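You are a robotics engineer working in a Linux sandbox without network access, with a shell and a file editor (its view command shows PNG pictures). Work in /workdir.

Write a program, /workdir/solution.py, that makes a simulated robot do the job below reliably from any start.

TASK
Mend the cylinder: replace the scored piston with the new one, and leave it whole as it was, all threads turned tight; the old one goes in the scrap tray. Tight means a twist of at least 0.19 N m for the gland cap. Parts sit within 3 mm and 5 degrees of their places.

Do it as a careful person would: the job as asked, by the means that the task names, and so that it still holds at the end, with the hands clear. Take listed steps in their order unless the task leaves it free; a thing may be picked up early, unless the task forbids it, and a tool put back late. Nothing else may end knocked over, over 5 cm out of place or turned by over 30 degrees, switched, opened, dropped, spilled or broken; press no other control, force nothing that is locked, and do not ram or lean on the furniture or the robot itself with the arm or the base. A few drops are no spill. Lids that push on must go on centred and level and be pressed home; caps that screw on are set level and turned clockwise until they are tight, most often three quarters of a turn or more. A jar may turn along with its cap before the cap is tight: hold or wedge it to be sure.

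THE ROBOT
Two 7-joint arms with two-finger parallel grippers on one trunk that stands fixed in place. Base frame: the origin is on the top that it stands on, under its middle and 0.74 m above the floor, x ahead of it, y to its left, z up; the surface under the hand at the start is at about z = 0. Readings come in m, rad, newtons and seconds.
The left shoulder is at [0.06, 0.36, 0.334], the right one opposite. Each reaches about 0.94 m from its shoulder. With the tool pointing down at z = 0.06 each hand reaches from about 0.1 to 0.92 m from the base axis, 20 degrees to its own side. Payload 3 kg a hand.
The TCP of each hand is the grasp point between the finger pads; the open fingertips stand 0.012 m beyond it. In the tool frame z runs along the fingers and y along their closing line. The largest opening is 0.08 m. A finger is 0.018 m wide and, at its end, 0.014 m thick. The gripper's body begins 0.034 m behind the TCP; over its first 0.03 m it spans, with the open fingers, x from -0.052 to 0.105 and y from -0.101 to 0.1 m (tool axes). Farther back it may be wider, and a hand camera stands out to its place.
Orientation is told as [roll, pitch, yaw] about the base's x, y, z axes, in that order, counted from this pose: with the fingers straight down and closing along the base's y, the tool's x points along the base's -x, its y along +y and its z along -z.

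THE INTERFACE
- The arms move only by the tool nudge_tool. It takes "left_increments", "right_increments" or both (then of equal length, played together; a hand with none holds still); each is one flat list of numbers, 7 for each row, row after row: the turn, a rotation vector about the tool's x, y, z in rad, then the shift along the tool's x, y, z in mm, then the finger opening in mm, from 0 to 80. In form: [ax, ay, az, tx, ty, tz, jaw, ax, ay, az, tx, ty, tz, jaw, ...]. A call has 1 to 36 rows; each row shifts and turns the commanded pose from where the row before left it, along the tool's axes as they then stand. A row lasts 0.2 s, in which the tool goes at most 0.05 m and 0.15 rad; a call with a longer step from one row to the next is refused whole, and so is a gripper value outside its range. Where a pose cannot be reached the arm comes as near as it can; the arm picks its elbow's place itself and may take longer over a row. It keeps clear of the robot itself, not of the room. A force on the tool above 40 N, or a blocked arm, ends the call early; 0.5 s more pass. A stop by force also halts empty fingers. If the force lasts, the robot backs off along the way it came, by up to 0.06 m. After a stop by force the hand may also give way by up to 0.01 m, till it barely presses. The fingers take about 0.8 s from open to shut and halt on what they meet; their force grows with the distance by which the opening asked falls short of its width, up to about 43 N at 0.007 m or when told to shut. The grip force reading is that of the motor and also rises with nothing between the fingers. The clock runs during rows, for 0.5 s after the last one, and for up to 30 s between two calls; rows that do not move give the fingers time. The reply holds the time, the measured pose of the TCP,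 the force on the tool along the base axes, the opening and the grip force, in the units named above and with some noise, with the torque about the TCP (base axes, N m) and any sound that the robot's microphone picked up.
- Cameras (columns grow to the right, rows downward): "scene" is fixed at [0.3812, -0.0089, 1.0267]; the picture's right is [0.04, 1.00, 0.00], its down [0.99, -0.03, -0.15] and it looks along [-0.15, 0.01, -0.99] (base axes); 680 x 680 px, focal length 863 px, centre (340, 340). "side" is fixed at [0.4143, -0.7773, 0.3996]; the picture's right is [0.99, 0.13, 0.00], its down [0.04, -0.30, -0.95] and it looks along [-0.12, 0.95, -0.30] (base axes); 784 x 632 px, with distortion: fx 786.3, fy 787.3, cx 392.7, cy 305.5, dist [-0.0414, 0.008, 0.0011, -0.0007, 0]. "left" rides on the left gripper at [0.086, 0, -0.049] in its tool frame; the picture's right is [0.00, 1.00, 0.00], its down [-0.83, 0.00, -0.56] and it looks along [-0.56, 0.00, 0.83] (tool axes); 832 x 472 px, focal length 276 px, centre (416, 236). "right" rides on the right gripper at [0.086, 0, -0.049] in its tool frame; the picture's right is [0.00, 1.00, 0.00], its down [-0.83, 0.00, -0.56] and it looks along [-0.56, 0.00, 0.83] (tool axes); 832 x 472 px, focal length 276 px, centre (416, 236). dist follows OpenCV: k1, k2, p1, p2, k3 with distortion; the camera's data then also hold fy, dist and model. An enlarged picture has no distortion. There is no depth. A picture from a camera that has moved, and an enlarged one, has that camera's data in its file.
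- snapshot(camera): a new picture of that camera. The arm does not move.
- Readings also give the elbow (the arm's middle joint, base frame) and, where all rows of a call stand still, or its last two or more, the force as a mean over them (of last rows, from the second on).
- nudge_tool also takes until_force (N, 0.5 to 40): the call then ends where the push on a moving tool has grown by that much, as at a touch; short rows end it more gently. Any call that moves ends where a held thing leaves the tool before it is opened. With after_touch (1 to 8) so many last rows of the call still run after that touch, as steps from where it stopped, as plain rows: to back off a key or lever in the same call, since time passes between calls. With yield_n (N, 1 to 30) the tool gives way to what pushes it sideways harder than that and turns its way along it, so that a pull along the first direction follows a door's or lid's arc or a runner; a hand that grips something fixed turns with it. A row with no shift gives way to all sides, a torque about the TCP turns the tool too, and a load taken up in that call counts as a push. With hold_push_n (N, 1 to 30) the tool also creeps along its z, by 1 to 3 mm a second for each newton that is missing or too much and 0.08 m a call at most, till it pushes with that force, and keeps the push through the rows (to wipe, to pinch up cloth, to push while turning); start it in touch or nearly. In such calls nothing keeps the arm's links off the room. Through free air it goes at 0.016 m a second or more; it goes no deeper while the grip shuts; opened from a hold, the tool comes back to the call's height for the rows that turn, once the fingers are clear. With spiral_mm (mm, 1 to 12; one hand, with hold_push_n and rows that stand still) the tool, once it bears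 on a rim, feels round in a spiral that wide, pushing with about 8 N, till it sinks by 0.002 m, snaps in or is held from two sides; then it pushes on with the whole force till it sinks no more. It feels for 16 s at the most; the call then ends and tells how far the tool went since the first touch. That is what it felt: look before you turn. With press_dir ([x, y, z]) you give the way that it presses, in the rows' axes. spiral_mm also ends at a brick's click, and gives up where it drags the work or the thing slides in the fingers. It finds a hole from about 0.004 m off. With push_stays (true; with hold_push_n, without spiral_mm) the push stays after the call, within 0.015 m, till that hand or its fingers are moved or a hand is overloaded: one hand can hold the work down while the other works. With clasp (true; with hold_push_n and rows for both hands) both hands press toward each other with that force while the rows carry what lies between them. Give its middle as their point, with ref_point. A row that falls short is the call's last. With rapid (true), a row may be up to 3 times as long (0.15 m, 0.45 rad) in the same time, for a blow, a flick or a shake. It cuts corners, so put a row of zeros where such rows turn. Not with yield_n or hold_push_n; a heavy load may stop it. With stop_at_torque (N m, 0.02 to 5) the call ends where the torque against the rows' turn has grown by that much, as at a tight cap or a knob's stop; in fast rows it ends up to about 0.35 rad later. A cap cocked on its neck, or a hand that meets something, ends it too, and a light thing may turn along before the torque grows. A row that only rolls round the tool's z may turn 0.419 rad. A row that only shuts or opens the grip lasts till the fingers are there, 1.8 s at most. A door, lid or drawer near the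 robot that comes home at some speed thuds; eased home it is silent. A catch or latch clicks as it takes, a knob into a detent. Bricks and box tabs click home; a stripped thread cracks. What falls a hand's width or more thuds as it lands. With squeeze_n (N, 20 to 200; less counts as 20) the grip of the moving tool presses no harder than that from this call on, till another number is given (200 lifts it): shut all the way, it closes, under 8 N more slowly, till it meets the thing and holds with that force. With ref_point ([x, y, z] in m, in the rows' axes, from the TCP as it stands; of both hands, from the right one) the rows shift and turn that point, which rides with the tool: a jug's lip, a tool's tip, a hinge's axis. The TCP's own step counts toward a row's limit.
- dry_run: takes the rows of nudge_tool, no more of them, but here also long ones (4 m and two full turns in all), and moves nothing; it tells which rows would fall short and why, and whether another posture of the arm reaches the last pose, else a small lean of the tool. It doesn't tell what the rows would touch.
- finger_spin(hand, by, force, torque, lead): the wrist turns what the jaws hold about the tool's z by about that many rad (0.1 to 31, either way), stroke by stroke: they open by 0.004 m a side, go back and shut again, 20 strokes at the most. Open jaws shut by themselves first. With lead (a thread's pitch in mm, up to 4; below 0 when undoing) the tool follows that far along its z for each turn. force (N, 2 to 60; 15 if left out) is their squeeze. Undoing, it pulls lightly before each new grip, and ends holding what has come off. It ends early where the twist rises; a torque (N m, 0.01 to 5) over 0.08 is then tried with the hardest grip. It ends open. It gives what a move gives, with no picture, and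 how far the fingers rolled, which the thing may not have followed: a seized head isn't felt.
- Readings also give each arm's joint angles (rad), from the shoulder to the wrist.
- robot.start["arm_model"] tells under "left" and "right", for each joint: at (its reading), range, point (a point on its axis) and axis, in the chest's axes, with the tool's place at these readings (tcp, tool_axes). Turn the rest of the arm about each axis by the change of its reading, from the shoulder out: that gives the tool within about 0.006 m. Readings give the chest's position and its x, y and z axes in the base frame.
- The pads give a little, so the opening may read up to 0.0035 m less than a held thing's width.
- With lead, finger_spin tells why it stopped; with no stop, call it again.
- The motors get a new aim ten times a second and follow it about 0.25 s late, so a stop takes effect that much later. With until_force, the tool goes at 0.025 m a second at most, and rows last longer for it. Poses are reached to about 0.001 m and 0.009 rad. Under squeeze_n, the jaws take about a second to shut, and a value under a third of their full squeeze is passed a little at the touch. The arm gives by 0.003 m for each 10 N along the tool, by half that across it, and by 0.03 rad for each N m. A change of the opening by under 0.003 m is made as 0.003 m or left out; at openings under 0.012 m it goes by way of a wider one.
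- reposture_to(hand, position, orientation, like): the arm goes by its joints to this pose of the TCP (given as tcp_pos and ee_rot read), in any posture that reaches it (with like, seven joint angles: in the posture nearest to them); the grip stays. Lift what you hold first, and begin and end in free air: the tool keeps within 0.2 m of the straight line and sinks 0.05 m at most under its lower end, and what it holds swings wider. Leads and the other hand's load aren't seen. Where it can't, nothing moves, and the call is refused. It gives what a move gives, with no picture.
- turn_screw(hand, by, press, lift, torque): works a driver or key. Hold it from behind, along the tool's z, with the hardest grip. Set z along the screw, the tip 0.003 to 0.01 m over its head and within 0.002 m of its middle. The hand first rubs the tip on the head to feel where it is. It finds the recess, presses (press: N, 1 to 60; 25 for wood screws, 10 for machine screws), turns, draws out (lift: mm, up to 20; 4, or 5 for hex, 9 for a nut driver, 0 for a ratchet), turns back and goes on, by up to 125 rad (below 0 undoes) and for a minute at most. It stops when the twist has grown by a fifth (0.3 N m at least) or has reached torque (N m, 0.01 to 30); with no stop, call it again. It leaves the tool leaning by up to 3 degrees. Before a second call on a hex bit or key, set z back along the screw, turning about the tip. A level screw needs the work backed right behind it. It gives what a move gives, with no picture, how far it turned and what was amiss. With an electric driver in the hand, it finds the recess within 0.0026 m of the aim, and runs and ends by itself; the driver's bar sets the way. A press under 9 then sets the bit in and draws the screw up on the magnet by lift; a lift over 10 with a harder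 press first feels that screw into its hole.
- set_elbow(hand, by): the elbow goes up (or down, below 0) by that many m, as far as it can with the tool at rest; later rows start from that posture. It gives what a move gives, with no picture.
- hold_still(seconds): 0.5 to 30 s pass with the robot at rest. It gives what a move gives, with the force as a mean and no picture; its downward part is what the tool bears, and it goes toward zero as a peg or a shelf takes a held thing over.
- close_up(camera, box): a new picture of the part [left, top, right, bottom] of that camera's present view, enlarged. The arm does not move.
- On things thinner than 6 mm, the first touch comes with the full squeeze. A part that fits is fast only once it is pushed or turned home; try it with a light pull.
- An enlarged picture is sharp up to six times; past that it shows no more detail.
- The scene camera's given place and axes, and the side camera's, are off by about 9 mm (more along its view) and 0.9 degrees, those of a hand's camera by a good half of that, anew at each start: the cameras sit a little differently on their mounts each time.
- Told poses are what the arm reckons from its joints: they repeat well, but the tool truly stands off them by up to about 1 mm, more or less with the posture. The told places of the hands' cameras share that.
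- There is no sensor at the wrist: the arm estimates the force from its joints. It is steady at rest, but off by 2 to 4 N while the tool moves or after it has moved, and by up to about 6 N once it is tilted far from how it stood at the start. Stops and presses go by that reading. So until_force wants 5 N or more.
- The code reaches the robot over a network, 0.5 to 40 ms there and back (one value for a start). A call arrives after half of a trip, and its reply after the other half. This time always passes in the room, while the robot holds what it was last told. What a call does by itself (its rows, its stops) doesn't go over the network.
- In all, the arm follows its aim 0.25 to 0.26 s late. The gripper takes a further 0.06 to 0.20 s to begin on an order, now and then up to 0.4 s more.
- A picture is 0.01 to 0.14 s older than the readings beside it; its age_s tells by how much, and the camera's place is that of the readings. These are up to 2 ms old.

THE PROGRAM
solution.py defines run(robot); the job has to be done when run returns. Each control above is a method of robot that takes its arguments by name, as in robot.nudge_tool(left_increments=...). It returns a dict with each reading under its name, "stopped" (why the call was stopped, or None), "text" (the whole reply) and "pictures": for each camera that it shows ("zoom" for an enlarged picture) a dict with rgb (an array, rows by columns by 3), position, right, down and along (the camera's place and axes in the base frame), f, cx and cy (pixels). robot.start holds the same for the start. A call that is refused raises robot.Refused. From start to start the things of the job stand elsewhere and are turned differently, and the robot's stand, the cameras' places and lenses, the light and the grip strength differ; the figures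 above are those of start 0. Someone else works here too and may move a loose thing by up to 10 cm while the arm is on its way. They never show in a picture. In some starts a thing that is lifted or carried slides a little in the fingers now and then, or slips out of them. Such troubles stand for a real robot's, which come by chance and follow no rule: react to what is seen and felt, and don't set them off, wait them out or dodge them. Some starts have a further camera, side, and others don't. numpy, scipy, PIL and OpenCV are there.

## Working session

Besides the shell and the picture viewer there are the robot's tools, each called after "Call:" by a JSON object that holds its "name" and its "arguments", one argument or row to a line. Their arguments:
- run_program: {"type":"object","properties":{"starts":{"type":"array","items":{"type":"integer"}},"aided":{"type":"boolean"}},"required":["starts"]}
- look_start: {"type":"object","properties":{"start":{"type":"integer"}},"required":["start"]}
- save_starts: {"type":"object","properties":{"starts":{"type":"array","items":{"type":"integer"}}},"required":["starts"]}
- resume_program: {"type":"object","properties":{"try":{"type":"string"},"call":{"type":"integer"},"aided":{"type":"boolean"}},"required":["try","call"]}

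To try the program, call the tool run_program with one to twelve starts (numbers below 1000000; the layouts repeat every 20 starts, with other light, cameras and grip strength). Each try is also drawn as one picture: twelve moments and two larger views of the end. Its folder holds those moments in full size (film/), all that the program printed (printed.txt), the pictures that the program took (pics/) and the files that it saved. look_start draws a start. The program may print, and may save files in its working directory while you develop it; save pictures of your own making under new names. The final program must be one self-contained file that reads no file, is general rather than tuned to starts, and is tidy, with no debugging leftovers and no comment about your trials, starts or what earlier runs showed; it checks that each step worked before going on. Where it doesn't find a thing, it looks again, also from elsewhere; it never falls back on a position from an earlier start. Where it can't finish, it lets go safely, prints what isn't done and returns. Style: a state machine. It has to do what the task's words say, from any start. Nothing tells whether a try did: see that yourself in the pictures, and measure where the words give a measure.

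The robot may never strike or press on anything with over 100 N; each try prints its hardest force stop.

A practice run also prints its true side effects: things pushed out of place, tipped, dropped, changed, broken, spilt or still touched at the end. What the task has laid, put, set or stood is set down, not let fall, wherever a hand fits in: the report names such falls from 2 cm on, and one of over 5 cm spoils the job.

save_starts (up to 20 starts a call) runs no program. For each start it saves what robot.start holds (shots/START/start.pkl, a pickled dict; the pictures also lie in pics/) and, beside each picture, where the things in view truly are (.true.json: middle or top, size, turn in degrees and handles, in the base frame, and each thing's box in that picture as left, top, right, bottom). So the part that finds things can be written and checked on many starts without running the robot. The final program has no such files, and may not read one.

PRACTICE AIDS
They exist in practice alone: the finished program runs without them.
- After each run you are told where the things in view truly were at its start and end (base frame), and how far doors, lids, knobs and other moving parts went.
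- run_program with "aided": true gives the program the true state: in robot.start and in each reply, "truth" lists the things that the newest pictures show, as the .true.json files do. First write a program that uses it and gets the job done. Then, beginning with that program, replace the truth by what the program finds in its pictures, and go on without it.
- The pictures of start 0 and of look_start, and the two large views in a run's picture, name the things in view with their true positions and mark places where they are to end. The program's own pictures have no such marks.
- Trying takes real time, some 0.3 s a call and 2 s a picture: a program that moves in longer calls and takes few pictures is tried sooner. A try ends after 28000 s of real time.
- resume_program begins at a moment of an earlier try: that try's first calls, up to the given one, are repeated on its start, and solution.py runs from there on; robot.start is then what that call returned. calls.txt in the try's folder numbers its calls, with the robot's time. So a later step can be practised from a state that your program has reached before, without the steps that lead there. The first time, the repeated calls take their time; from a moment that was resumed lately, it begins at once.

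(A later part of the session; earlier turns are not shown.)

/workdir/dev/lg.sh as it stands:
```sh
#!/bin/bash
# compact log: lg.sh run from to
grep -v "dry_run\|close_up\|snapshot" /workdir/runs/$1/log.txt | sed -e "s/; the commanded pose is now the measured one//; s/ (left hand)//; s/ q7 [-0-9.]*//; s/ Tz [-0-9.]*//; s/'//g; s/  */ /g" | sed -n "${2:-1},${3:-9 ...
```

View /workdir/pics/m.png

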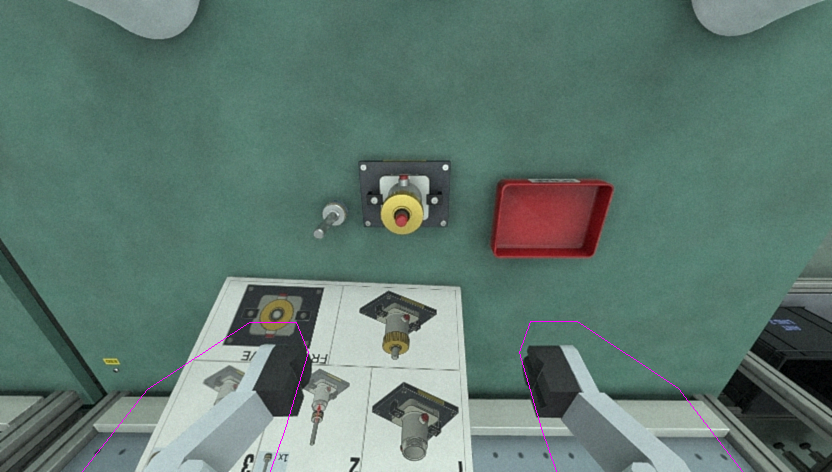

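Call:
{"name": "run_program", "arguments": {
  "starts": [0,1,2,3,4,5,7,8,10,13,15,18],
  "aided": true
}}

```text
start 0: the program ran to its end; ended at 253 s after 168 calls; force stops 0; side effects: none; picture: runs/017_start0/film.png
truly, at the start (base frame, m): new piston middle [0.381, -0.172, 0.047], turned 179.0 degrees; gland cap middle [0.285, 0.0, 0.087], turned -90.0 degrees; scored piston middle [0.285, 0.0, 0.073], turned -90.0 degrees; scrap tray top [0.32, 0.22, 0.004], turned -90.0 degrees; leaflet middle [0.601, -0.064, 0.133], turned -71.0 degrees; scrap tray middle [0.32, 0.22, 0.018], turned -90.0 degrees
truly, at the end (base frame, m): new piston middle [0.285, 0.0, 0.073], turned 179.0 degrees; gland cap middle [0.285, 0.0, 0.087], turned -25.0 degrees; scored piston middle [0.323, 0.217, 0.018], turned -78.0 degrees; scrap tray top [0.32, 0.22, 0.004], turned -90.0 degrees; leaflet middle [0.601, -0.064, 0.133], turned -71.0 degrees; scrap tray middle [0.32, 0.22, 0.018], turned -90.0 degrees
SCRAP: the held thing left the tool (injected)
TAKE: the held thing left the tool (injected)
Done: the new piston is in, the cap is tight and the scored piston is in the scrap tray.
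prep asse meas unsc put_ asse take scra DROP reco asse take scra asse take inse asse take DROP reco asse take seat tigh tw0.89 asse calls 168 t 252.8

start 1: the program ran to its end; ended at 290 s after 240 calls; force stops 0; side effects: cc piston old was dropped, not set down; picture: runs/017_start1/film.png
truly, at the start (base frame, m): new piston middle [0.256, -0.097, 0.047], turned 63.0 degrees; gland cap middle [0.335, 0.0, 0.087], turned -90.0 degrees; scored piston middle [0.335, 0.0, 0.073], turned -90.0 degrees; scrap tray top [0.37, 0.22, 0.004], turned -90.0 degrees; leaflet middle [0.623, -0.053, 0.133], turned -101.0 degrees; scrap tray middle [0.37, 0.22, 0.018], turned -90.0 degrees
truly, at the end (base frame, m): new piston middle [0.335, 0.0, 0.073], turned 61.0 degrees; gland cap middle [0.335, 0.0, 0.087], turned -27.0 degrees; scored piston middle [0.361, 0.229, 0.018], turned 87.0 degrees; scrap tray top [0.37, 0.22, 0.004], turned -90.0 degrees; leaflet middle [0.623, -0.053, 0.133], turned -101.0 degrees; scrap tray middle [0.37, 0.22, 0.018], turned -90.0 degrees
SCRAP: the held thing left the tool (injected)
TAKE: stopped in row 5 (left hand): the held thing left the tool; the commanded pose is now the measured one
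TAKE: the held thing left the tool (injected)
TAKE: the gland cap is not where it was
Done: the new piston is in, the cap is tight and the scored piston is in the scrap tray.
prep asse meas unsc put_ asse take scra DROP reco asse take reco asse take DROP reco asse take inse asse take reco asse take seat tigh tw0.12 tw0.62 asse calls 240 t 289.1

start 2: the program ran to its end; ended at 419 s after 327 calls; force stops 0; side effects: cc gland was dropped, not set down; cc piston old was dropped, not set down; cc piston was dropped, not set down; picture: runs/017_start2/film.png
truly, at the start (base frame, m): new piston middle [0.226, -0.187, 0.047], turned -146.0 degrees; gland cap middle [0.285, 0.0, 0.087], turned -90.0 degrees; scored piston middle [0.285, 0.0, 0.073], turned -90.0 degrees; scrap tray top [0.32, 0.22, 0.004], turned -90.0 degrees; leaflet middle [0.557, -0.1, 0.133], turned -107.0 degrees
truly, at the end (base frame, m): new piston middle [0.285, 0.0, 0.073], turned -124.0 degrees; gland cap middle [0.285, 0.0, 0.087], turned -126.0 degrees; scored piston middle [0.339, 0.192, 0.018], turned -142.0 degrees; scrap tray top [0.32, 0.22, 0.004], turned -90.0 degrees; leaflet middle [0.557, -0.1, 0.133], turned -107.0 degrees; scrap tray middle [0.32, 0.22, 0.018], turned -90.0 degrees
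PUT_DOWN: the held thing left the tool (injected)
SCRAP: the held thing left the tool (injected)
TAKE: the fingers met something on their way to the scored piston
TAKE: the fingers met something on their way to the scored piston
TAKE: the fingers met something on their way to the scored piston
TAKE: the fingers met something on their way to the scored piston
TAKE: the fingers met something on their way to the scored piston
INSERT: the held thing left the tool (injected)
Done: the new piston is in, the cap is tight and the scored piston is in the scrap tray.
prep asse meas unsc put_ DROP reco asse take scra DROP reco asse take reco asse take reco asse take reco asse take reco asse take reco asse take scra asse take inse DROP reco asse take inse asse take seat tigh tw0.56 asse calls 327 t 418.9

start 3: the program ran to its end; ended at 463 s after 370 calls; force stops 0; side effects: none; picture: runs/017_start3/film.png
truly, at the start (base frame, m): new piston middle [0.276, -0.196, 0.047], turned 123.0 degrees; gland cap middle [0.335, -0.05, 0.087], turned -90.0 degrees; scored piston middle [0.335, -0.05, 0.073], turned -90.0 degrees; scrap tray top [0.37, 0.17, 0.004], turned -90.0 degrees; leaflet middle [0.594, -0.018, 0.133], turned -75.0 degrees; scrap tray middle [0.37, 0.17, 0.018], turned -90.0 degrees
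truly, at the end (base frame, m): new piston middle [0.335, -0.05, 0.073], turned 125.0 degrees; gland cap middle [0.335, -0.05, 0.087], turned -126.0 degrees; scored piston middle [0.371, 0.17, 0.018], turned -167.0 degrees; scrap tray top [0.37, 0.17, 0.004], turned -90.0 degrees; leaflet middle [0.594, -0.018, 0.133], turned -75.0 degrees; scrap tray middle [0.37, 0.17, 0.018], turned -90.0 degrees
SCRAP: the held thing left the tool (injected)
TAKE: stopped in row 6 (left hand): the held thing left the tool; the commanded pose is now the measured one
TAKE: stopped in row 4 (left hand): the held thing left the tool; the commanded pose is now the measured one
TAKE: the held thing left the tool (injected)
TAKE: stopped in row 5 (left hand): the held thing left the tool; the commanded pose is now the measured one
SEAT: the held thing left the tool (injected)
Done: the new piston is in, the cap is tight and the scored piston is in the scrap tray.
prep asse meas unsc put_ asse take scra DROP reco asse take reco asse take reco asse take DROP reco asse take reco asse take scra asse take inse asse take seat DROP reco asse take put_ asse take seat tigh tw0.52 asse calls 370 t 462.2

start 4: the program ran to its end; ended at 275 s after 449 calls; force stops 0; side effects: none; picture: runs/017_start4/film.png
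truly, at the start (base frame, m): new piston middle [0.174, -0.254, 0.047], turned -82.0 degrees; gland cap middle [0.285, -0.1, 0.087], turned -90.0 degrees; scored piston middle [0.285, -0.1, 0.073], turned -90.0 degrees; scrap tray top [0.32, 0.12, 0.004], turned -90.0 degrees; leaflet middle [0.555, -0.104, 0.133], turned -77.0 degrees
truly, at the end (base frame, m): new piston middle [0.172, -0.254, 0.047], turned -79.0 degrees; gland cap middle [0.384, -0.246, 0.013], turned -22.0 degrees; scored piston middle [0.323, 0.137, 0.017], turned -9.0 degrees; leaflet middle [0.556, -0.104, 0.133], turned -77.0 degrees; scrap tray middle [0.324, 0.131, 0.018], turned -83.0 degrees
PUT_DOWN: the held thing left the tool (injected)
TAKE: the held thing left the tool (injected)
TAKE: stopped in row 5 (left hand): the held thing left the tool; the commanded pose is now the measured one
TAKE: the held thing left the tool (injected)
INSERT: the hand has no way to get there with the new piston
ASSESS: the arm fell short
ASSESS: the arm fell short
ASSESS: the arm fell short
ASSESS: the arm fell short
ASSESS: the arm fell short
ASSESS: the arm fell short
ASSESS: the arm fell short
ASSESS: the arm fell short
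ASSESS: the arm fell short
ASSESS: the arm fell short
ASSESS: the arm fell short
ASSESS: the arm fell short
ASSESS: the arm fell short
ASSESS: the arm fell short
ASSESS: the arm fell short
ASSESS: the arm fell short
ASSESS: the arm fell short
ASSESS: the arm fell short
ASSESS: the arm fell short
ASSESS: the arm fell short
ASSESS: the arm fell short
ASSESS: the arm fell short
ASSESS: the arm fell short
ASSESS: the arm fell short
ASSESS: the arm fell short
While stopping: the hand has no way to get there with the new piston
Not finished: the new piston is not in the cylinder; the cap has not been put back and tightened.
prep asse meas unsc put_ DROP reco asse take DROP reco asse take reco asse take scra asse take DROP reco asse take inse reco asse reco asse reco asse reco asse reco asse reco asse reco asse reco asse reco asse reco asse reco asse reco asse reco asse reco asse reco asse reco asse reco asse reco asse reco asse reco asse reco asse reco asse reco asse reco asse reco asse reco put_ reco rele calls 449 t 274.5

start 5: the program ran to its end; ended at 255 s after 169 calls; force stops 0; side effects: none; picture: runs/017_start5/film.png
truly, at the start (base frame, m): new piston middle [0.34, -0.274, 0.047], turned -86.0 degrees; gland cap middle [0.235, -0.1, 0.087], turned -90.0 degrees; scored piston middle [0.235, -0.1, 0.073], turned -90.0 degrees; scrap tray top [0.27, 0.12, 0.004], turned -90.0 degrees; leaflet middle [0.54, -0.179, 0.133], turned -99.0 degrees; scrap tray middle [0.27, 0.12, 0.018], turned -90.0 degrees
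truly, at the end (base frame, m): new piston middle [0.235, -0.1, 0.073], turned -86.0 degrees; gland cap middle [0.235, -0.1, 0.087], turned -35.0 degrees; scored piston middle [0.285, 0.128, 0.051], turned -53.0 degrees; scrap tray top [0.272, 0.156, 0.004], turned -97.0 degrees; leaflet middle [0.54, -0.179, 0.133], turned -99.0 degrees; scrap tray middle [0.272, 0.156, 0.018], turned -97.0 degrees
SCRAP: the held thing left the tool (injected)
TAKE: the held thing left the tool (injected)
Done: the new piston is in, the cap is tight and the scored piston is in the scrap tray.
prep asse meas unsc put_ asse take scra DROP reco asse take scra asse take inse asse take DROP reco asse take seat tigh tw0.03 tw0.48 asse calls 169 t 254.7

start 7: the program ran to its end; ended at 346 s after 240 calls; force stops 0; side effects: none; picture: runs/017_start7/film.png
truly, at the start (base frame, m): new piston middle [0.313, -0.177, 0.047], turned 158.0 degrees; gland cap middle [0.335, -0.05, 0.087], turned -90.0 degrees; scored piston middle [0.335, -0.05, 0.073], turned -90.0 degrees; scrap tray top [0.37, 0.17, 0.004], turned -90.0 degrees; leaflet middle [0.644, 0.017, 0.133], turned -92.0 degrees; scrap tray middle [0.37, 0.17, 0.018], turned -90.0 degrees
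truly, at the end (base frame, m): new piston middle [0.335, -0.05, 0.073], turned 167.0 degrees; gland cap middle [0.335, -0.05, 0.087], turned -67.0 degrees; scored piston middle [0.367, 0.169, 0.018], turned 171.0 degrees; scrap tray top [0.37, 0.17, 0.004], turned -90.0 degrees; scrap tray middle [0.37, 0.17, 0.018], turned -90.0 degrees; leaflet middle [0.644, 0.017, 0.133], turned -92.0 degrees
SCRAP: the held thing left the tool (injected)
TAKE: stopped in row 8 (left hand): the held thing left the tool; the commanded pose is now the measured one
INSERT: the new piston does not go into its place
The new piston is not on the table: feeling for it in the bore.
SEAT: the held thing left the tool (injected)
Done: the new piston is in, the cap is tight and the scored piston is in the scrap tray.
prep asse meas unsc put_ asse take scra DROP reco asse take scra asse take reco asse take inse reco asse take inse asse take seat DROP reco asse take seat tigh tw0.68 asse calls 240 t 345.3

start 8: the program ran to its end; ended at 265 s after 188 calls; force stops 0; side effects: none; picture: runs/017_start8/film.png
truly, at the start (base frame, m): new piston middle [0.373, -0.07, 0.047], turned 2.0 degrees; gland cap middle [0.285, 0.05, 0.087], turned -90.0 degrees; scored piston middle [0.285, 0.05, 0.073], turned -90.0 degrees; scrap tray top [0.32, 0.27, 0.004], turned -90.0 degrees; leaflet middle [0.556, 0.114, 0.133], turned -90.0 degrees; scrap tray middle [0.32, 0.27, 0.018], turned -90.0 degrees
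truly, at the end (base frame, m): new piston middle [0.285, 0.05, 0.073], turned 2.0 degrees; gland cap middle [0.285, 0.05, 0.087], turned -102.0 degrees; scored piston middle [0.335, 0.242, 0.051], turned -102.0 degrees; scrap tray top [0.32, 0.27, 0.004], turned -90.0 degrees; leaflet middle [0.556, 0.114, 0.133], turned -90.0 degrees
TAKE: the held thing left the tool (injected)
TAKE: the held thing left the tool (injected)
Done: the new piston is in, the cap is tight and the scored piston is in the scrap tray.
prep asse meas unsc put_ asse take DROP reco asse take scra asse take inse asse take DROP reco asse take seat tigh tw0.73 asse calls 188 t 264.9

start 10: the program ran to its end; ended at 440 s after 343 calls; force stops 0; side effects: none; picture: runs/017_start10/film.png
truly, at the start (base frame, m): new piston middle [0.415, -0.124, 0.047], turned 164.0 degrees; gland cap middle [0.335, -0.05, 0.087], turned -90.0 degrees; scored piston middle [0.335, -0.05, 0.073], turned -90.0 degrees; scrap tray top [0.37, 0.17, 0.004], turned -90.0 degrees; leaflet middle [0.594, 0.007, 0.133], turned -83.0 degrees; scrap tray middle [0.37, 0.17, 0.018], turned -90.0 degrees
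truly, at the end (base frame, m): new piston middle [0.335, -0.05, 0.073], turned -169.0 degrees; gland cap middle [0.335, -0.05, 0.087], turned -11.0 degrees; scored piston middle [0.37, 0.177, 0.051], turned -101.0 degrees; scrap tray top [0.37, 0.17, 0.004], turned -90.0 degrees; leaflet middle [0.594, 0.007, 0.133], turned -83.0 degrees; scrap tray middle [0.37, 0.17, 0.018], turned -90.0 degrees
PUT_DOWN: the held thing left the tool (injected)
TAKE: the held thing left the tool (injected)
TAKE: stopped in row 8 (left hand): the held thing left the tool; the commanded pose is now the measured one
TAKE: the held thing left the tool (injected)
PUT_DOWN: the arm fell short
TAKE: stopped in row 4 (left hand): the held thing left the tool; the commanded pose is now the measured one
Done: the new piston is in, the cap is tight and the scored piston is in the scrap tray.
prep asse meas unsc put_ DROP reco asse take DROP reco asse take reco asse take scra asse take DROP reco asse take put_ asse take put_ reco asse put_ asse take reco asse take inse asse take seat tigh tw-0.01 tw0.54 asse calls 343 t 440.0

start 13: the program ran to its end; ended at 548 s after 491 calls; force stops 0; side effects: cc piston was dropped, not set down; cc gland was dropped, not set down; picture: runs/017_start13/film.png
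truly, at the start (base frame, m): new piston middle [0.23, -0.202, 0.047], turned 123.0 degrees; gland cap middle [0.335, -0.05, 0.087], turned -90.0 degrees; scored piston middle [0.335, -0.05, 0.073], turned -90.0 degrees; scrap tray top [0.37, 0.17, 0.004], turned -90.0 degrees; leaflet middle [0.513, -0.179, 0.133], turned -92.0 degrees; scrap tray middle [0.37, 0.17, 0.018], turned -90.0 degrees
truly, at the end (base frame, m): new piston middle [0.335, -0.05, 0.073], turned 98.0 degrees; gland cap middle [0.335, -0.05, 0.087], turned -87.0 degrees; scored piston middle [0.375, 0.179, 0.017], turned 170.0 degrees; scrap tray top [0.37, 0.18, 0.004], turned -89.0 degrees; leaflet middle [0.513, -0.179, 0.133], turned -92.0 degrees; scrap tray middle [0.37, 0.18, 0.018], turned -89.0 degrees
TAKE: the held thing left the tool (injected)
TAKE: the hand has no way to get there with the scored piston
TAKE: the scored piston is not where it was
TAKE: the scored piston is not where it was
TAKE: the hand has no way to get there with the scored piston
TAKE: the scored piston is not where it was
TAKE: the scored piston is not where it was
TAKE: the hand has no way to get there with the scored piston
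TAKE: the hand has no way to get there with the scored piston
TAKE: the hand has no way to get there with the scored piston
TAKE: the scored piston is not where it was
INSERT: the held thing left the tool (injected)
SEAT: the held thing left the tool (injected)
Done: the new piston is in, the cap is tight and the scored piston is in the scrap tray.
prep asse meas unsc put_ asse take DROP reco asse take reco asse take reco asse take reco asse take reco asse take reco asse take reco asse take reco asse take reco asse take reco asse take reco asse take scra asse take inse DROP reco asse take put_ asse take inse asse take seat DROP reco asse take seat tigh tw0.07 tw0.29 tw0.33 tw0.29 tw0.42 asse calls 491 t 547.9

start 15: the program ran to its end; ended at 360 s after 232 calls; force stops 0; side effects: none; picture: runs/017_start15/film.png
truly, at the start (base frame, m): new piston middle [0.406, -0.198, 0.047], turned 57.0 degrees; gland cap middle [0.335, -0.05, 0.087], turned -90.0 degrees; scored piston middle [0.335, -0.05, 0.073], turned -90.0 degrees; scrap tray top [0.37, 0.17, 0.004], turned -90.0 degrees; leaflet middle [0.639, 0.047, 0.133], turned -103.0 degrees; scrap tray middle [0.37, 0.17, 0.018], turned -90.0 degrees
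truly, at the end (base frame, m): new piston middle [0.335, -0.05, 0.073], turned 57.0 degrees; gland cap middle [0.335, -0.05, 0.087], turned 63.0 degrees; scored piston middle [0.378, 0.173, 0.018], turned -159.0 degrees; scrap tray top [0.37, 0.17, 0.004], turned -90.0 degrees; scrap tray middle [0.37, 0.17, 0.018], turned -90.0 degrees; leaflet middle [0.639, 0.047, 0.133], turned -103.0 degrees
SCRAP: the held thing left the tool (injected)
SEAT: the held thing left the tool (injected)
Done: the new piston is in, the cap is tight and the scored piston is in the scrap tray.
prep asse meas unsc put_ asse take scra DROP reco asse take scra asse take inse asse take seat DROP reco asse take put_ asse take put_ asse take seat tigh tw0.00 tw0.51 asse calls 232 t 359.6

start 18: the program ran to its end; ended at 381 s after 229 calls; force stops 0; side effects: none; picture: runs/017_start18/film.png
truly, at the start (base frame, m): new piston middle [0.449, -0.025, 0.047], turned -172.0 degrees; gland cap middle [0.335, 0.0, 0.087], turned -90.0 degrees; scored piston middle [0.335, 0.0, 0.073], turned -90.0 degrees; scrap tray top [0.37, 0.22, 0.004], turned -90.0 degrees; leaflet middle [0.609, -0.077, 0.133], turned -87.0 degrees; scrap tray middle [0.37, 0.22, 0.018], turned -90.0 degrees
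truly, at the end (base frame, m): new piston middle [0.335, 0.0, 0.073], turned -171.0 degrees; gland cap middle [0.335, 0.0, 0.087], turned -157.0 degrees; scored piston middle [0.372, 0.22, 0.051], turned -84.0 degrees; scrap tray top [0.37, 0.22, 0.004], turned -90.0 degrees; leaflet middle [0.609, -0.077, 0.133], turned -87.0 degrees; scrap tray middle [0.37, 0.22, 0.018], turned -90.0 degrees
PUT_DOWN: the held thing left the tool (injected)
TAKE: the held thing left the tool (injected)
TAKE: stopped in row 4 (left hand): the held thing left the tool; the commanded pose is now the measured one
Done: the new piston is in, the cap is tight and the scored piston is in the scrap tray.
prep asse meas unsc put_ DROP reco asse take DROP reco asse take scra asse take inse asse take reco asse take put_ asse take put_ asse take seat tigh tw0.49 asse calls 229 t 380.5
```

```bash
cd /workdir && grep -n "== insert" runs/017_start4/log.txt | head -2; dev/lg.sh 017_start4 | grep -n "== insert" | head -1; n=$(dev/lg.sh 017_start4 | grep -n "== insert" | head -1 | cut -d: -f1); dev/lg.sh 017_start4 $((n-45)) $((n+30)) 230; grep -A12 "== insert" runs/017_start4/log.txt | cut -c1-260 | head -30
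```

```text
311:== insert wanted new piston cpu 21.0
178:== insert wanted new piston cpu 21.0
114 l {squeeze_n: 200} t 133.8 [0.3469, 0.0181, 0.0406] [0.0, 0.181, 2.15] F [1.4, -3.0, 2.3] op 0.0217 33.3 
 !!! scored piston world [0.376 0.038 0.014] -> [0.376 0.037 0.015] rel [-0.006 -0.035 0.026] -> [-0.004 -0.035 0.025] tilt 96 yaw -41.0
115 l t 135.9 [0.3466, 0.0182, 0.1763] [0.0, 0.181, 2.15] F [-0.2, -2.0, -1.9] op 0.0217 32.8 
== scrap wanted scored piston cpu 17.7
 choose cost 10.06 pos [0.3117 0.1012 0.0443] yaw -3.53 pitch 0.00 grip (0.011, 0.022) then None 
117 l t 138.4 [0.3124, 0.1017, 0.1755] [0.002, -0.003, 2.744] F [3.0, -2.0, 0.5] op 0.0213 33.0 
 !!! scored piston world [0.376 0.037 0.151] -> [0.322 0.136 0.15 ] rel [-0.004 -0.035 0.025] -> [-0.004 -0.035 0.025] tilt 92 yaw -19.0
118 l t 139.5 [0.312, 0.101, 0.0896] [0.002, -0.003, 2.744] F [0.2, -1.5, 0.9] op 0.0213 32.6 
119 l {until_force: 6} t 143.5 [0.3123, 0.1008, 0.0454] [0.002, -0.003, 2.744] F [0.3, -2.0, 1.4] op 0.0213 32.7 stopped in row 17: TOUCH 
120 l t 146.4 [0.3113, 0.1011, 0.1468] [0.002, -0.002, 2.742] F [-1.0, -3.2, -2.4] op 0.0381 0.0 
 !!! scored piston world [0.322 0.135 0.021] -> [0.323 0.137 0.017] rel [-0.004 -0.035 0.024] -> [-0.003 -0.038 0.13 ] tilt 98 yaw -9.0
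== assess wanted scored piston cpu 17.8
121 l t 153.4 [0.3, -0.0303, 0.36] [-0.002, 0.176, 0.0] F [1.2, 0.8, 0.0] op 0.0801 0.0 
 cap_on_cylinder foot [ 0.282 -0.1118 0.0855] axis [0. 0. 1.] tilt 0 score 0.05 
 fit_level gland cap foot [ 0.3854 -0.2453 0. ] axis [0. 0. 1.] tilt 0 score 0.94 centre [ 0.3854 -0.2453 0.014 ]
 fit_level new piston foot [ 0.1668 -0.3139 0. ] axis [0. 0. 1.] tilt 0 score 0.09 centre [ 0.1668 -0.3139 0.047 ]
 fit_level new piston foot [ 0.1749 -0.2552 0. ] axis [0. 0. 1.] tilt 0 score 0.86 centre [ 0.1749 -0.2552 0.047 ]
== take wanted new piston cpu 18.6
 choose cost 0.78 pos [ 0.1749 -0.2552 0.08 ] yaw -2.36 pitch -0.18 grip (0.08, 0.014) then None 
154 l t 160.2 [0.1742, -0.2543, 0.1313] [0.002, -0.18, -2.361] F [-0.4, -2.4, 1.2] op 0.0801 0.0 
 fit_level new piston foot [ 0.1738 -0.2538 0. ] axis [0. 0. 1.] tilt 0 score 0.67 centre [ 0.1738 -0.2538 0.047 ]
157 l t 161.4 [0.1732, -0.2543, 0.1315] [0.002, -0.18, -2.359] F [2.7, -1.0, 0.6] op 0.0801 0.0 
158 l t 162.7 [0.1733, -0.2543, 0.1315] [0.002, -0.18, -2.359] F [2.6, -1.0, 0.3] op 0.0301 0.2 
159 l {until_force: 7.0} t 166.9 [0.1735, -0.254, 0.0799] [0.002, -0.18, -2.362] F [0.1, -0.8, 2.4] op 0.0301 0.0 
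160 l {squeeze_n: 200} t 168.0 [0.1735, -0.254, 0.0799] [0.002, -0.18, -2.362] F [0.4, -1.1, 2.6] op 0.0136 33.2 
 CHAOS drop new piston row 4
161 l t 171.0 [0.173, -0.2542, 0.1984] [0.004, -0.182, -2.362] F [-0.3, -1.5, -1.0] op 0.0 26.0 
 XXX Trouble(the held thing left the tool (injected))
== recover wanted new piston cpu 19.1
162 l t 171.7 [0.173, -0.2542, 0.1984] [0.004, -0.182, -2.362] F [-0.4, -1.6, -1.0] op 0.0 26.0 
== assess wanted new piston cpu 19.1
163 l t 177.1 [0.3003, -0.0298, 0.3609] [0.007, 0.178, 0.002] F [0.6, -2.1, -0.3] op 0.0801 0.1 
 cap_on_cylinder foot [ 0.2813 -0.1103 0.0917] axis [0. 0. 1.] tilt 0 score 0.05 
 fit_level gland cap foot [ 0.3853 -0.2451 0. ] axis [0. 0. 1.] tilt 0 score 0.94 centre [ 0.3853 -0.2451 0.014 ]
 fit_level new piston foot [ 0.1651 -0.313 0. ] axis [0. 0. 1.] tilt 0 score 0.09 centre [ 0.1651 -0.313 0.047 ]
 fit_level new piston foot [ 0.174 -0.2545 0. ] axis [0. 0. 1.] tilt 0 score 0.85 centre [ 0.174 -0.2545 0.047 ]
== take wanted new piston cpu 20.3
 choose cost 0.78 pos [ 0.174 -0.2545 0.08 ] yaw -2.36 pitch -0.18 grip (0.08, 0.014) then None 
196 l t 184.4 [0.1739, -0.2536, 0.1314] [-0.005, -0.181, -2.353] F [0.1, -1.4, 1.5] op 0.0801 0.0 
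 fit_level new piston foot [ 0.1728 -0.2534 0. ] axis [0. 0. 1.] tilt 0 score 0.66 centre [ 0.1728 -0.2534 0.047 ]
199 l t 185.6 [0.1727, -0.2538, 0.1315] [-0.005, -0.181, -2.351] F [0.4, -0.5, 0.3] op 0.0801 0.0 
200 l t 187.0 [0.1727, -0.2528, 0.1316] [-0.005, -0.181, -2.351] F [-0.1, -2.6, 0.1] op 0.0297 0.0 
201 l {until_force: 7.0} t 191.1 [0.173, -0.2531, 0.0807] [-0.005, -0.181, -2.353] F [-0.3, -0.2, 2.0] op 0.0297 0.0 
202 l {squeeze_n: 200} t 192.2 [0.173, -0.253, 0.0807] [-0.003, -0.181, -2.353] F [-0.2, -0.2, 1.9] op 0.0136 33.6 
203 l t 194.4 [0.1734, -0.2529, 0.2095] [-0.005, -0.182, -2.351] F [0.3, -1.5, -3.3] op 0.0136 32.9 
== insert wanted new piston cpu 21.0
 XXX Trouble(the hand has no way to get there with the new piston)
== recover wanted new piston cpu 21.1
217 l t 195.7 [0.1731, -0.2531, 0.2093] [-0.005, -0.182, -2.351] F [0.4, -1.5, -3.3] op 0.0136 32.8 
218 l t 196.5 [0.1731, -0.2531, 0.2093] [-0.005, -0.182, -2.351] F [0.4, -1.5, -3.3] op 0.0136 33.9 
== assess wanted new piston cpu 21.1
219 l t 197.2 [0.1731, -0.2531, 0.2093] [-0.005, -0.182, -2.351] F [0.4, -1.4, -3.3] op 0.0136 33.0 
 XXX Trouble(the arm fell short)
== recover wanted new piston cpu 21.1
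220 l t 198.0 [0.1731, -0.2531, 0.2093] [-0.005, -0.182, -2.351] F [0.4, -1.5, -3.4] op 0.0136 32.9 
221 l t 198.7 [0.1731, -0.2531, 0.2093] [-0.005, -0.182, -2.351] F [0.3, -1.5, -3.3] op 0.0136 33.1 
== assess wanted new piston cpu 21.1
222 l t 199.4 [0.1731, -0.2531, 0.2093] [-0.005, -0.182, -2.351] F [0.4, -1.5, -3.3] op 0.0136 33.2 
 XXX Trouble(the arm fell short)
== recover wanted new piston cpu 21.2
223 l t 200.2 [0.1731, -0.2531, 0.2093] [-0.005, -0.182, -2.351] F [0.4, -1.5, -3.3] op 0.0136 33.4 
224 l t 200.9 [0.1731, -0.2531, 0.2093] [-0.005, -0.182, -2.351] F [0.5, -1.7, -3.4] op 0.0136 32.7 
== assess wanted new piston cpu 21.2
225 l t 201.7 [0.1731, -0.2531, 0.2093] [-0.005, -0.182, -2.351] F [0.3, -1.4, -3.3] op 0.0136 33.2 
 XXX Trouble(the arm fell short)
== recover wanted new piston cpu 21.2
226 l t 202.4 [0.1731, -0.2531, 0.2093] [-0.005, -0.182, -2.351] F [0.4, -1.5, -3.4] op 0.0136 32.9 
227 l t 203.2 [0.1731, -0.2531, 0.2093] [-0.005, -0.182, -2.351] F [0.5, -1.4, -3.4] op 0.0136 32.4 
== assess wanted new piston cpu 21.2
228 l t 203.9 [0.1731, -0.2531, 0.2093] [-0.005, -0.182, -2.351] F [0.3, -1.5, -3.4] op 0.0136 33.0 
 XXX Trouble(the arm fell short)
== recover wanted new piston cpu 21.2
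229 l t 204.7 [0.1731, -0.2531, 0.2093] [-0.005, -0.182, -2.351] F [0.4, -1.5, -3.3] op 0.0136 33.0 
230 l t 205.4 [0.1731, -0.2531, 0.2093] [-0.005, -0.182, -2.351] F [0.4, -1.5, -3.3] op 0.0136 33.2 
== assess wanted new piston cpu 21.2
231 l t 206.1 [0.1731, -0.2531, 0.2093] [-0.005, -0.182, -2.351] F [0.3, -1.5, -3.3] op 0.0136 32.6 
== insert wanted new piston cpu 21.0
204 dry_run left hand would fall short: row 1 (row 1: the arm would meet the other arm; short by 0.006 m and 0.0 rad; another posture of the arm reaches the last 
205 dry_run left hand would fall short: row 1 (row 1: the arm would meet the other arm; short by 0.006 m and 0.0 rad; another posture of the arm reaches the last 
206 dry_run left hand would fall short: row 1 (row 1: the arm would meet the other arm; short by 0.006 m and 0.0 rad; another posture of the arm reaches the last 
207 dry_run left hand would fall short: row 1 (row 1: the arm would meet the other arm; short by 0.006 m and 0.0 rad; another posture of the arm reaches the last 
208 dry_run left hand would fall short: row 1 (row 1: the arm would meet the other arm; short by 0.006 m and 0.0 rad; another posture of the arm reaches the last 
209 dry_run left hand would fall short: row 1 (row 1: the arm would meet the other arm; short by 0.006 m and 0.0 rad; another posture of the arm reaches the last 
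210 dry_run left hand would fall short: row 1 (row 1: the arm would meet the other arm; short by 0.006 m and 0.0 rad; another posture of the arm reaches the last 
211 dry_run left hand would fall short: row 1 (row 1: the arm would meet the other arm; short by 0.006 m and 0.0 rad; another posture of the arm reaches the last 
212 dry_run left hand would fall short: row 1 (row 1: the arm would meet the other arm; short by 0.006 m and 0.0 rad; another posture of the arm reaches the last 
213 dry_run left hand would fall short: row 1 (row 1: the arm would meet the other arm; short by 0.007 m and 0.0 rad; another posture of the arm reaches the last 
214 dry_run left hand would fall short: row 1 (row 1: the arm would meet the other arm; short by 0.007 m and 0.0 rad; another posture of the arm reaches the last 
215 dry_run left hand would fall short: row 1 (row 1: the arm would meet the other arm; short by 0.007 m and 0.0 rad; another posture of the arm reaches the last 
```

View /workdir/runs/017_start4/film.png

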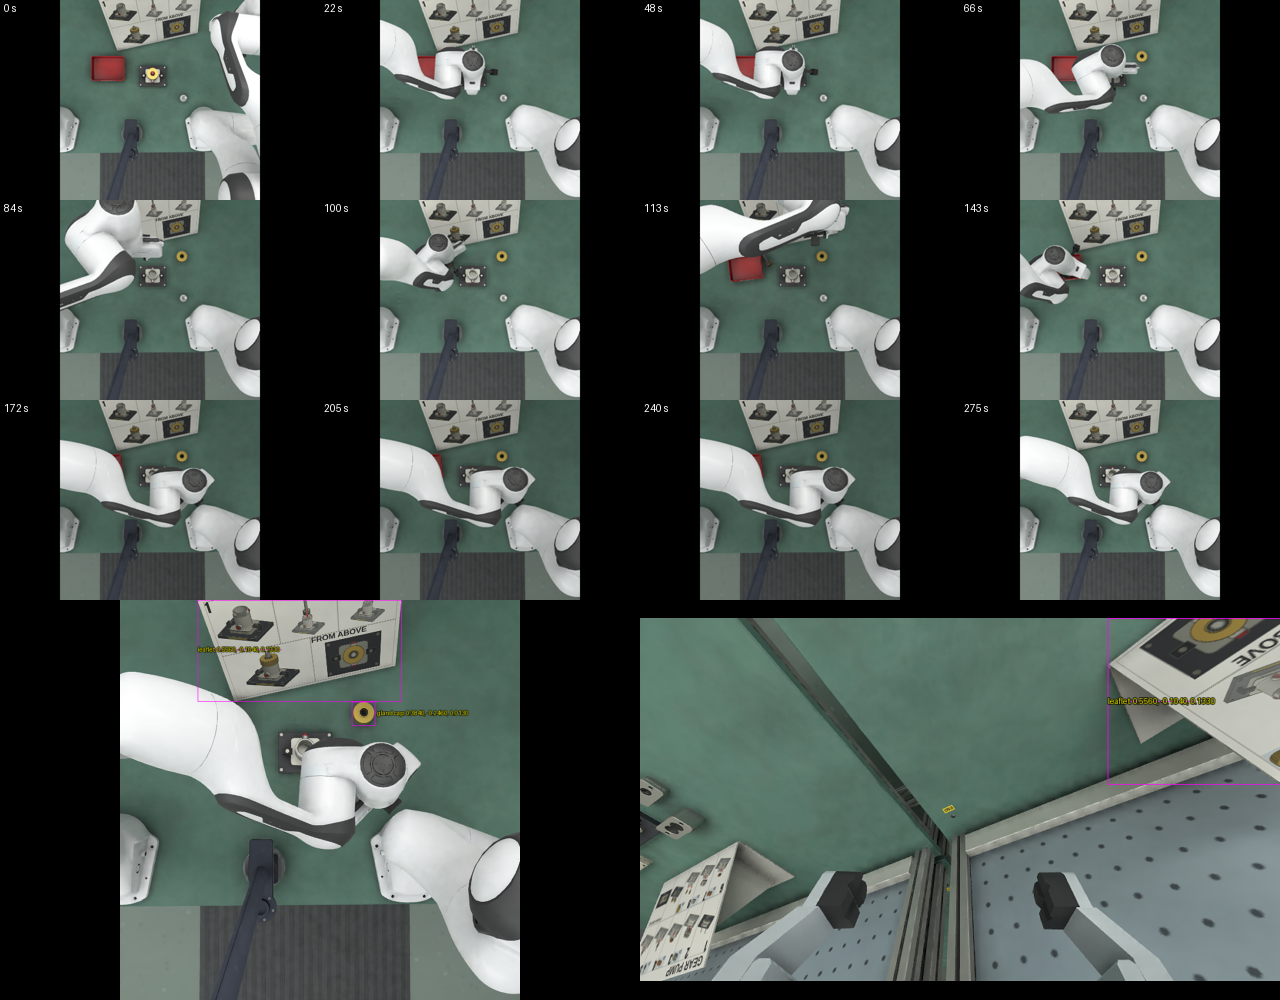

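```bash
cd /workdir && n=$(grep -n "fell short" runs/017_start10/log.txt | head -1 | cut -d: -f1); sed -n "$((n-8)),$((n+8))p" runs/017_start10/log.txt | cut -c1-330; echo ------; n=$(dev/lg.sh 017_start7 | grep -n "does not go" | head -1 | cut -d: -f1); dev/lg.sh 017_start7 $((n-18)) $((n+32)) 330
```

```text
244 dry_run left hand would fall short: row 9 (row 9: joint 2, 7 at its end (1 is at the shoulder); short by 0.047 m and 0.0 rad; another posture of the arm reach
245 dry_run left hand would fall short: row 8, 9, 10 (row 8: the arm would meet the robot's body; short by 0.005 m and 0.035 rad; another posture of the arm reach
246 dry_run left hand would fall short: row 4, 5, 6, 7, 8 (row 4: the arm is stretched; short by 0.003 m and 0.14 rad; no clear posture reaches the last pose from
247 dry_run every row is in reach
    choose  cost 4.79 pos [ 0.4147 -0.2     0.0803] yaw 0.00 pitch -1.08 grip (0.08, 0.014) then None 
248 l   t 283.4 [0.4143, -0.1998, 0.2145] [0.01, -1.082, -0.017] F [-0.3, -0.3, -1.7] Tz 0.2 op 0.0133 27.3 q7 2.04  
   !!! new piston world [ 0.382 -0.243  0.143] -> [ 0.426 -0.2    0.182] rel [0.023 0.    0.025] -> [ 0.023 -0.     0.026] tilt 6 yaw -164.0
249 l   t 284.3 [0.4145, -0.2004, 0.1679] [-0.007, -1.082, 0.004] F [1.1, -0.2, -0.2] Tz 0.34 op 0.0133 27.0 q7 2.063  
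   XXX Trouble('the arm fell short')
== recover wanted new piston cpu 55.9
250 l   t 285.0 [0.4145, -0.2002, 0.168] [-0.007, -1.08, 0.002] F [1.1, -0.3, -0.3] Tz 0.34 op 0.0133 27.2 q7 2.063  
251 l   t 286.2 [0.4149, -0.2003, 0.2158] [-0.007, -1.08, 0.003] F [-0.9, 0.2, -2.5] Tz 0.2 op 0.0133 26.9 q7 1.855  
== assess wanted new piston cpu 55.9
252 l   t 289.9 [0.2995, -0.031, 0.3603] [0.002, 0.176, 0.005] F [-0.6, -0.9, -3.3] Tz -0.16 op 0.0133 26.6 q7 1.368  
   !!! new piston world [ 0.427 -0.2    0.183] -> [ 0.272 -0.031  0.339] rel [0.023 0.    0.026] -> [0.023 0.    0.026] tilt 66 yaw -143.0
253 snapshot {'camera': 'left'}
== put_down wanted new piston cpu 55.9
------
 fit_level gland cap foot [ 0.1798 -0.0408 0. ] axis [0. 0. 1.] tilt 0 score 0.90 centre [ 0.1798 -0.0408 0.014 ]
 fit_level new piston foot [ 0.3108 -0.1749 0. ] axis [0. 0. 1.] tilt 0 score 0.76 centre [ 0.3108 -0.1749 0.047 ]
== take wanted new piston cpu 14.2
 choose cost 0.00 pos [ 0.3108 -0.1749 0.08 ] yaw 0.00 pitch 0.00 grip (0.08, 0.014) then None 
120 l t 156.8 [0.3106, -0.1743, 0.132] [0.0, 0.0, 0.002] F [1.0, 0.0, 0.1] op 0.0801 0.1 
 fit_level new piston foot [ 0.3111 -0.1743 0. ] axis [0. 0. 1.] tilt 0 score 0.80 centre [ 0.3111 -0.1743 0.047 ]
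123 l t 158.0 [0.3106, -0.1743, 0.1322] [0.0, 0.0, 0.002] F [0.8, -0.1, 0.1] op 0.0801 0.1 
124 l t 159.1 [0.3109, -0.1741, 0.1321] [0.0, 0.0, 0.0] F [-0.3, 0.5, -0.6] op 0.0303 0.0 
125 l {until_force: 7.0} t 163.2 [0.3111, -0.1744, 0.0798] [0.0, 0.0, 0.002] F [1.1, 0.1, 0.8] op 0.0303 0.1 
126 l {squeeze_n: 200} t 164.3 [0.3111, -0.1743, 0.0798] [0.0, 0.0, 0.002] F [1.0, 0.3, 0.8] op 0.0138 27.5 
127 l t 166.5 [0.3113, -0.1735, 0.2147] [0.0, 0.0, 0.002] F [1.0, 0.8, -2.7] op 0.0138 28.1 
== insert wanted new piston cpu 14.8
 choose cost 0.06 pos [ 0.3354 -0.0497 0.106 ] yaw 0.00 pitch 0.00 grip (0.08, 0.014) then None 
129 l t 169.0 [0.335, -0.0503, 0.215] [0.0, 0.0, 0.002] F [-0.1, 0.7, -1.6] op 0.0138 27.3 
130 l {until_force: 8} t 175.5 [0.3358, -0.0499, 0.1325] [0.0, 0.0, 0.0] F [0.8, 1.2, 3.9] op 0.0 20.4 stopped in row 30: TOUCH 
 !!! new piston world [ 0.334 -0.05 0.182] -> [ 0.335 -0.05 0.073] rel [0.001 0. 0.033] -> [ 0.001 -0. 0.06 ] tilt 0 yaw 166.0
131 l {hold_push_n: 10, spiral_mm: 4.0, press_dir: [0.0, 0.0, 1.0]} t 192.4 [0.3318, -0.0536, 0.1323] [0.0, -0.001, -0.01] F [2.3, -0.3, 8.2] op 0.0 19.9 [the left tool went since the first touch: [-0.0038, -0.003, -0.0002]]
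132 l {until_force: 8} t 193.5 [0.3313, -0.0531, 0.1323] [0.002, 0.002, -0.012] F [0.2, 0.3, 2.8] op 0.0 20.6 stopped in row 3: TOUCH 
 XXX Trouble(the new piston does not go into its place)
== recover wanted new piston cpu 14.9
133 l t 194.2 [0.3313, -0.0531, 0.1323] [0.002, 0.002, -0.012] F [0.2, 0.3, 2.9] op 0.0 20.5 
134 l t 195.0 [0.3314, -0.052, 0.1466] [0.002, 0.002, -0.011] F [0.8, -0.6, -0.3] op 0.0 20.3 
== assess wanted new piston cpu 14.9
135 l t 197.9 [0.3001, -0.0292, 0.3604] [-0.002, 0.176, -0.003] F [-0.7, 1.0, -0.2] op 0.0801 0.0 
 cap_on_cylinder foot [ 0.3362 -0.0494 0.0812] axis [0. 0. 1.] tilt 0 score 0.05 
 fit_level gland cap foot [ 0.1799 -0.0409 0. ] axis [0. 0. 1.] tilt 0 score 0.90 centre [ 0.1799 -0.0409 0.014 ]
 fit_level new piston foot [ 0.3257 -0.031 0. ] axis [0. 0. 1.] tilt 0 score 0.32 centre [ 0.3257 -0.031 0.047 ]
 fit_level new piston foot [ 0.3231 -0.0693 0. ] axis [0. 0. 1.] tilt 0 score 0.30 centre [ 0.3231 -0.0693 0.047 ]
 fit_level new piston foot [ 0.3823 -0.0601 0. ] axis [0. 0. 1.] tilt 0 score 0.13 centre [ 0.3823 -0.0601 0.047 ]
 fit_level new piston foot [0.3587 0.1763 0. ] axis [0. 0. 1.] tilt 0 score 0.09 centre [0.3587 0.1763 0.047 ]
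 fit_level new piston foot [0.3169 0.1538 0. ] axis [0. 0. 1.] tilt 0 score 0.08 centre [0.3169 0.1538 0.047 ]
 fit_fallen new piston foot [ 0.307 -0.0267 0.0137] axis [-0.23 -0.01 0.97] tilt 13 score 0.65 centre [ 0.2961 -0.027 0.0595]
 fit_fallen new piston foot [ 0.3166 -0.0742 0.0078] axis [-0.25 0.06 0.97] tilt 15 score 0.61 centre [ 0.305 -0.0712 0.0533]
 fit_fallen new piston foot [ 0.3343 -0.0473 0.0284] axis [-0.15 -0.07 0.99] tilt 10 score 0.29 centre [ 0.3271 -0.0504 0.0747]
 fit_fallen new piston foot [0.3539 0.1594 0.018 ] axis [ 0.67 0.67 -0.31] tilt 108 score 0.16 centre [0.3855 0.1911 0.0036]
 fit_fallen new piston foot [0.2969 0.1526 0.0012] axis [ 0.46 -0.31 0.83] tilt 34 score 0.16 centre [0.3185 0.1381 0.0403]
146 l t 204.0 [0.384, -0.1681, 0.3392] [0.0, 0.448, 0.0] F [-0.9, 1.4, 1.3] op 0.0801 0.1 
 fit_level new piston foot [ 0.314 -0.0669 0. ] axis [0. 0. 1.] tilt 0 score 0.31 centre [ 0.314 -0.0669 0.047 ]
 fit_level new piston foot [ 0.3535 -0.067 0. ] axis [0. 0. 1.] tilt 0 score 0.27 centre [ 0.3535 -0.067 0.047 ]
 fit_level new piston foot [ 0.3127 -0.0453 0. ] axis [0. 0. 1.] tilt 0 score 0.29 centre [ 0.3127 -0.0453 0.047 ]
 fit_level new piston foot [0.3403 0.0007 0. ] axis [0. 0. 1.] tilt 0 score 0.13 centre [0.3403 0.0007 0.047 ]
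 fit_level new piston foot [ 0.3697 -0.0242 0. ] axis [0. 0. 1.] tilt 0 score 0.20 centre [ 0.3697 -0.0242 0.047 ]
 fit_fallen new piston foot [ 0.3138 -0.071 0.0089] axis [-0. -0.25 0.97] tilt 15 score 0.77 centre [ 0.3137 -0.0829 0.0544]
 fit_fallen new piston foot [ 0.3574 -0.0732 -0.0014] axis [-0.03 -0.25 0.97] tilt 15 score 0.81 centre [ 0.356 -0.0849 0.0441]
 fit_fallen new piston foot [ 0.3036 -0.0277 0.0153] axis [ 0.02 -0.33 0.94] tilt 19 score 0.68 centre [ 0.3046 -0.043 0.0597]
 fit_fallen new piston foot [ 0.3319 -0.0013 0.0023] axis [-0.03 -0.35 0.94] tilt 21 score 0.80 centre [ 0.3306 -0.0178 0.0463]
 fit_fallen new piston foot [ 0.3578 -0.0288 0.0123] axis [-0.11 -0.32 0.94] tilt 20 score 0.75 centre [ 0.3529 -0.0439 0.0565]
154 l t 210.5 [0.4447, 0.2327, 0.3404] [-0.002, 0.448, 0.0] F [0.6, -0.5, -2.0] op 0.0801 0.1 
 fit_level new piston foot [ 0.3166 -0.0354 0. ] axis [0. 0. 1.] tilt 0 score 0.21 centre [ 0.3166 -0.0354 0.047 ]
 fit_level new piston foot [ 0.3135 -0.0727 0. ] axis [0. 0. 1.] tilt 0 score 0.14 centre [ 0.3135 -0.0727 0.047 ]
 fit_level new piston foot [ 0.3575 -0.0345 0. ] axis [0. 0. 1.] tilt 0 score 0.21 centre [ 0.3575 -0.0345 0.047 ]
```

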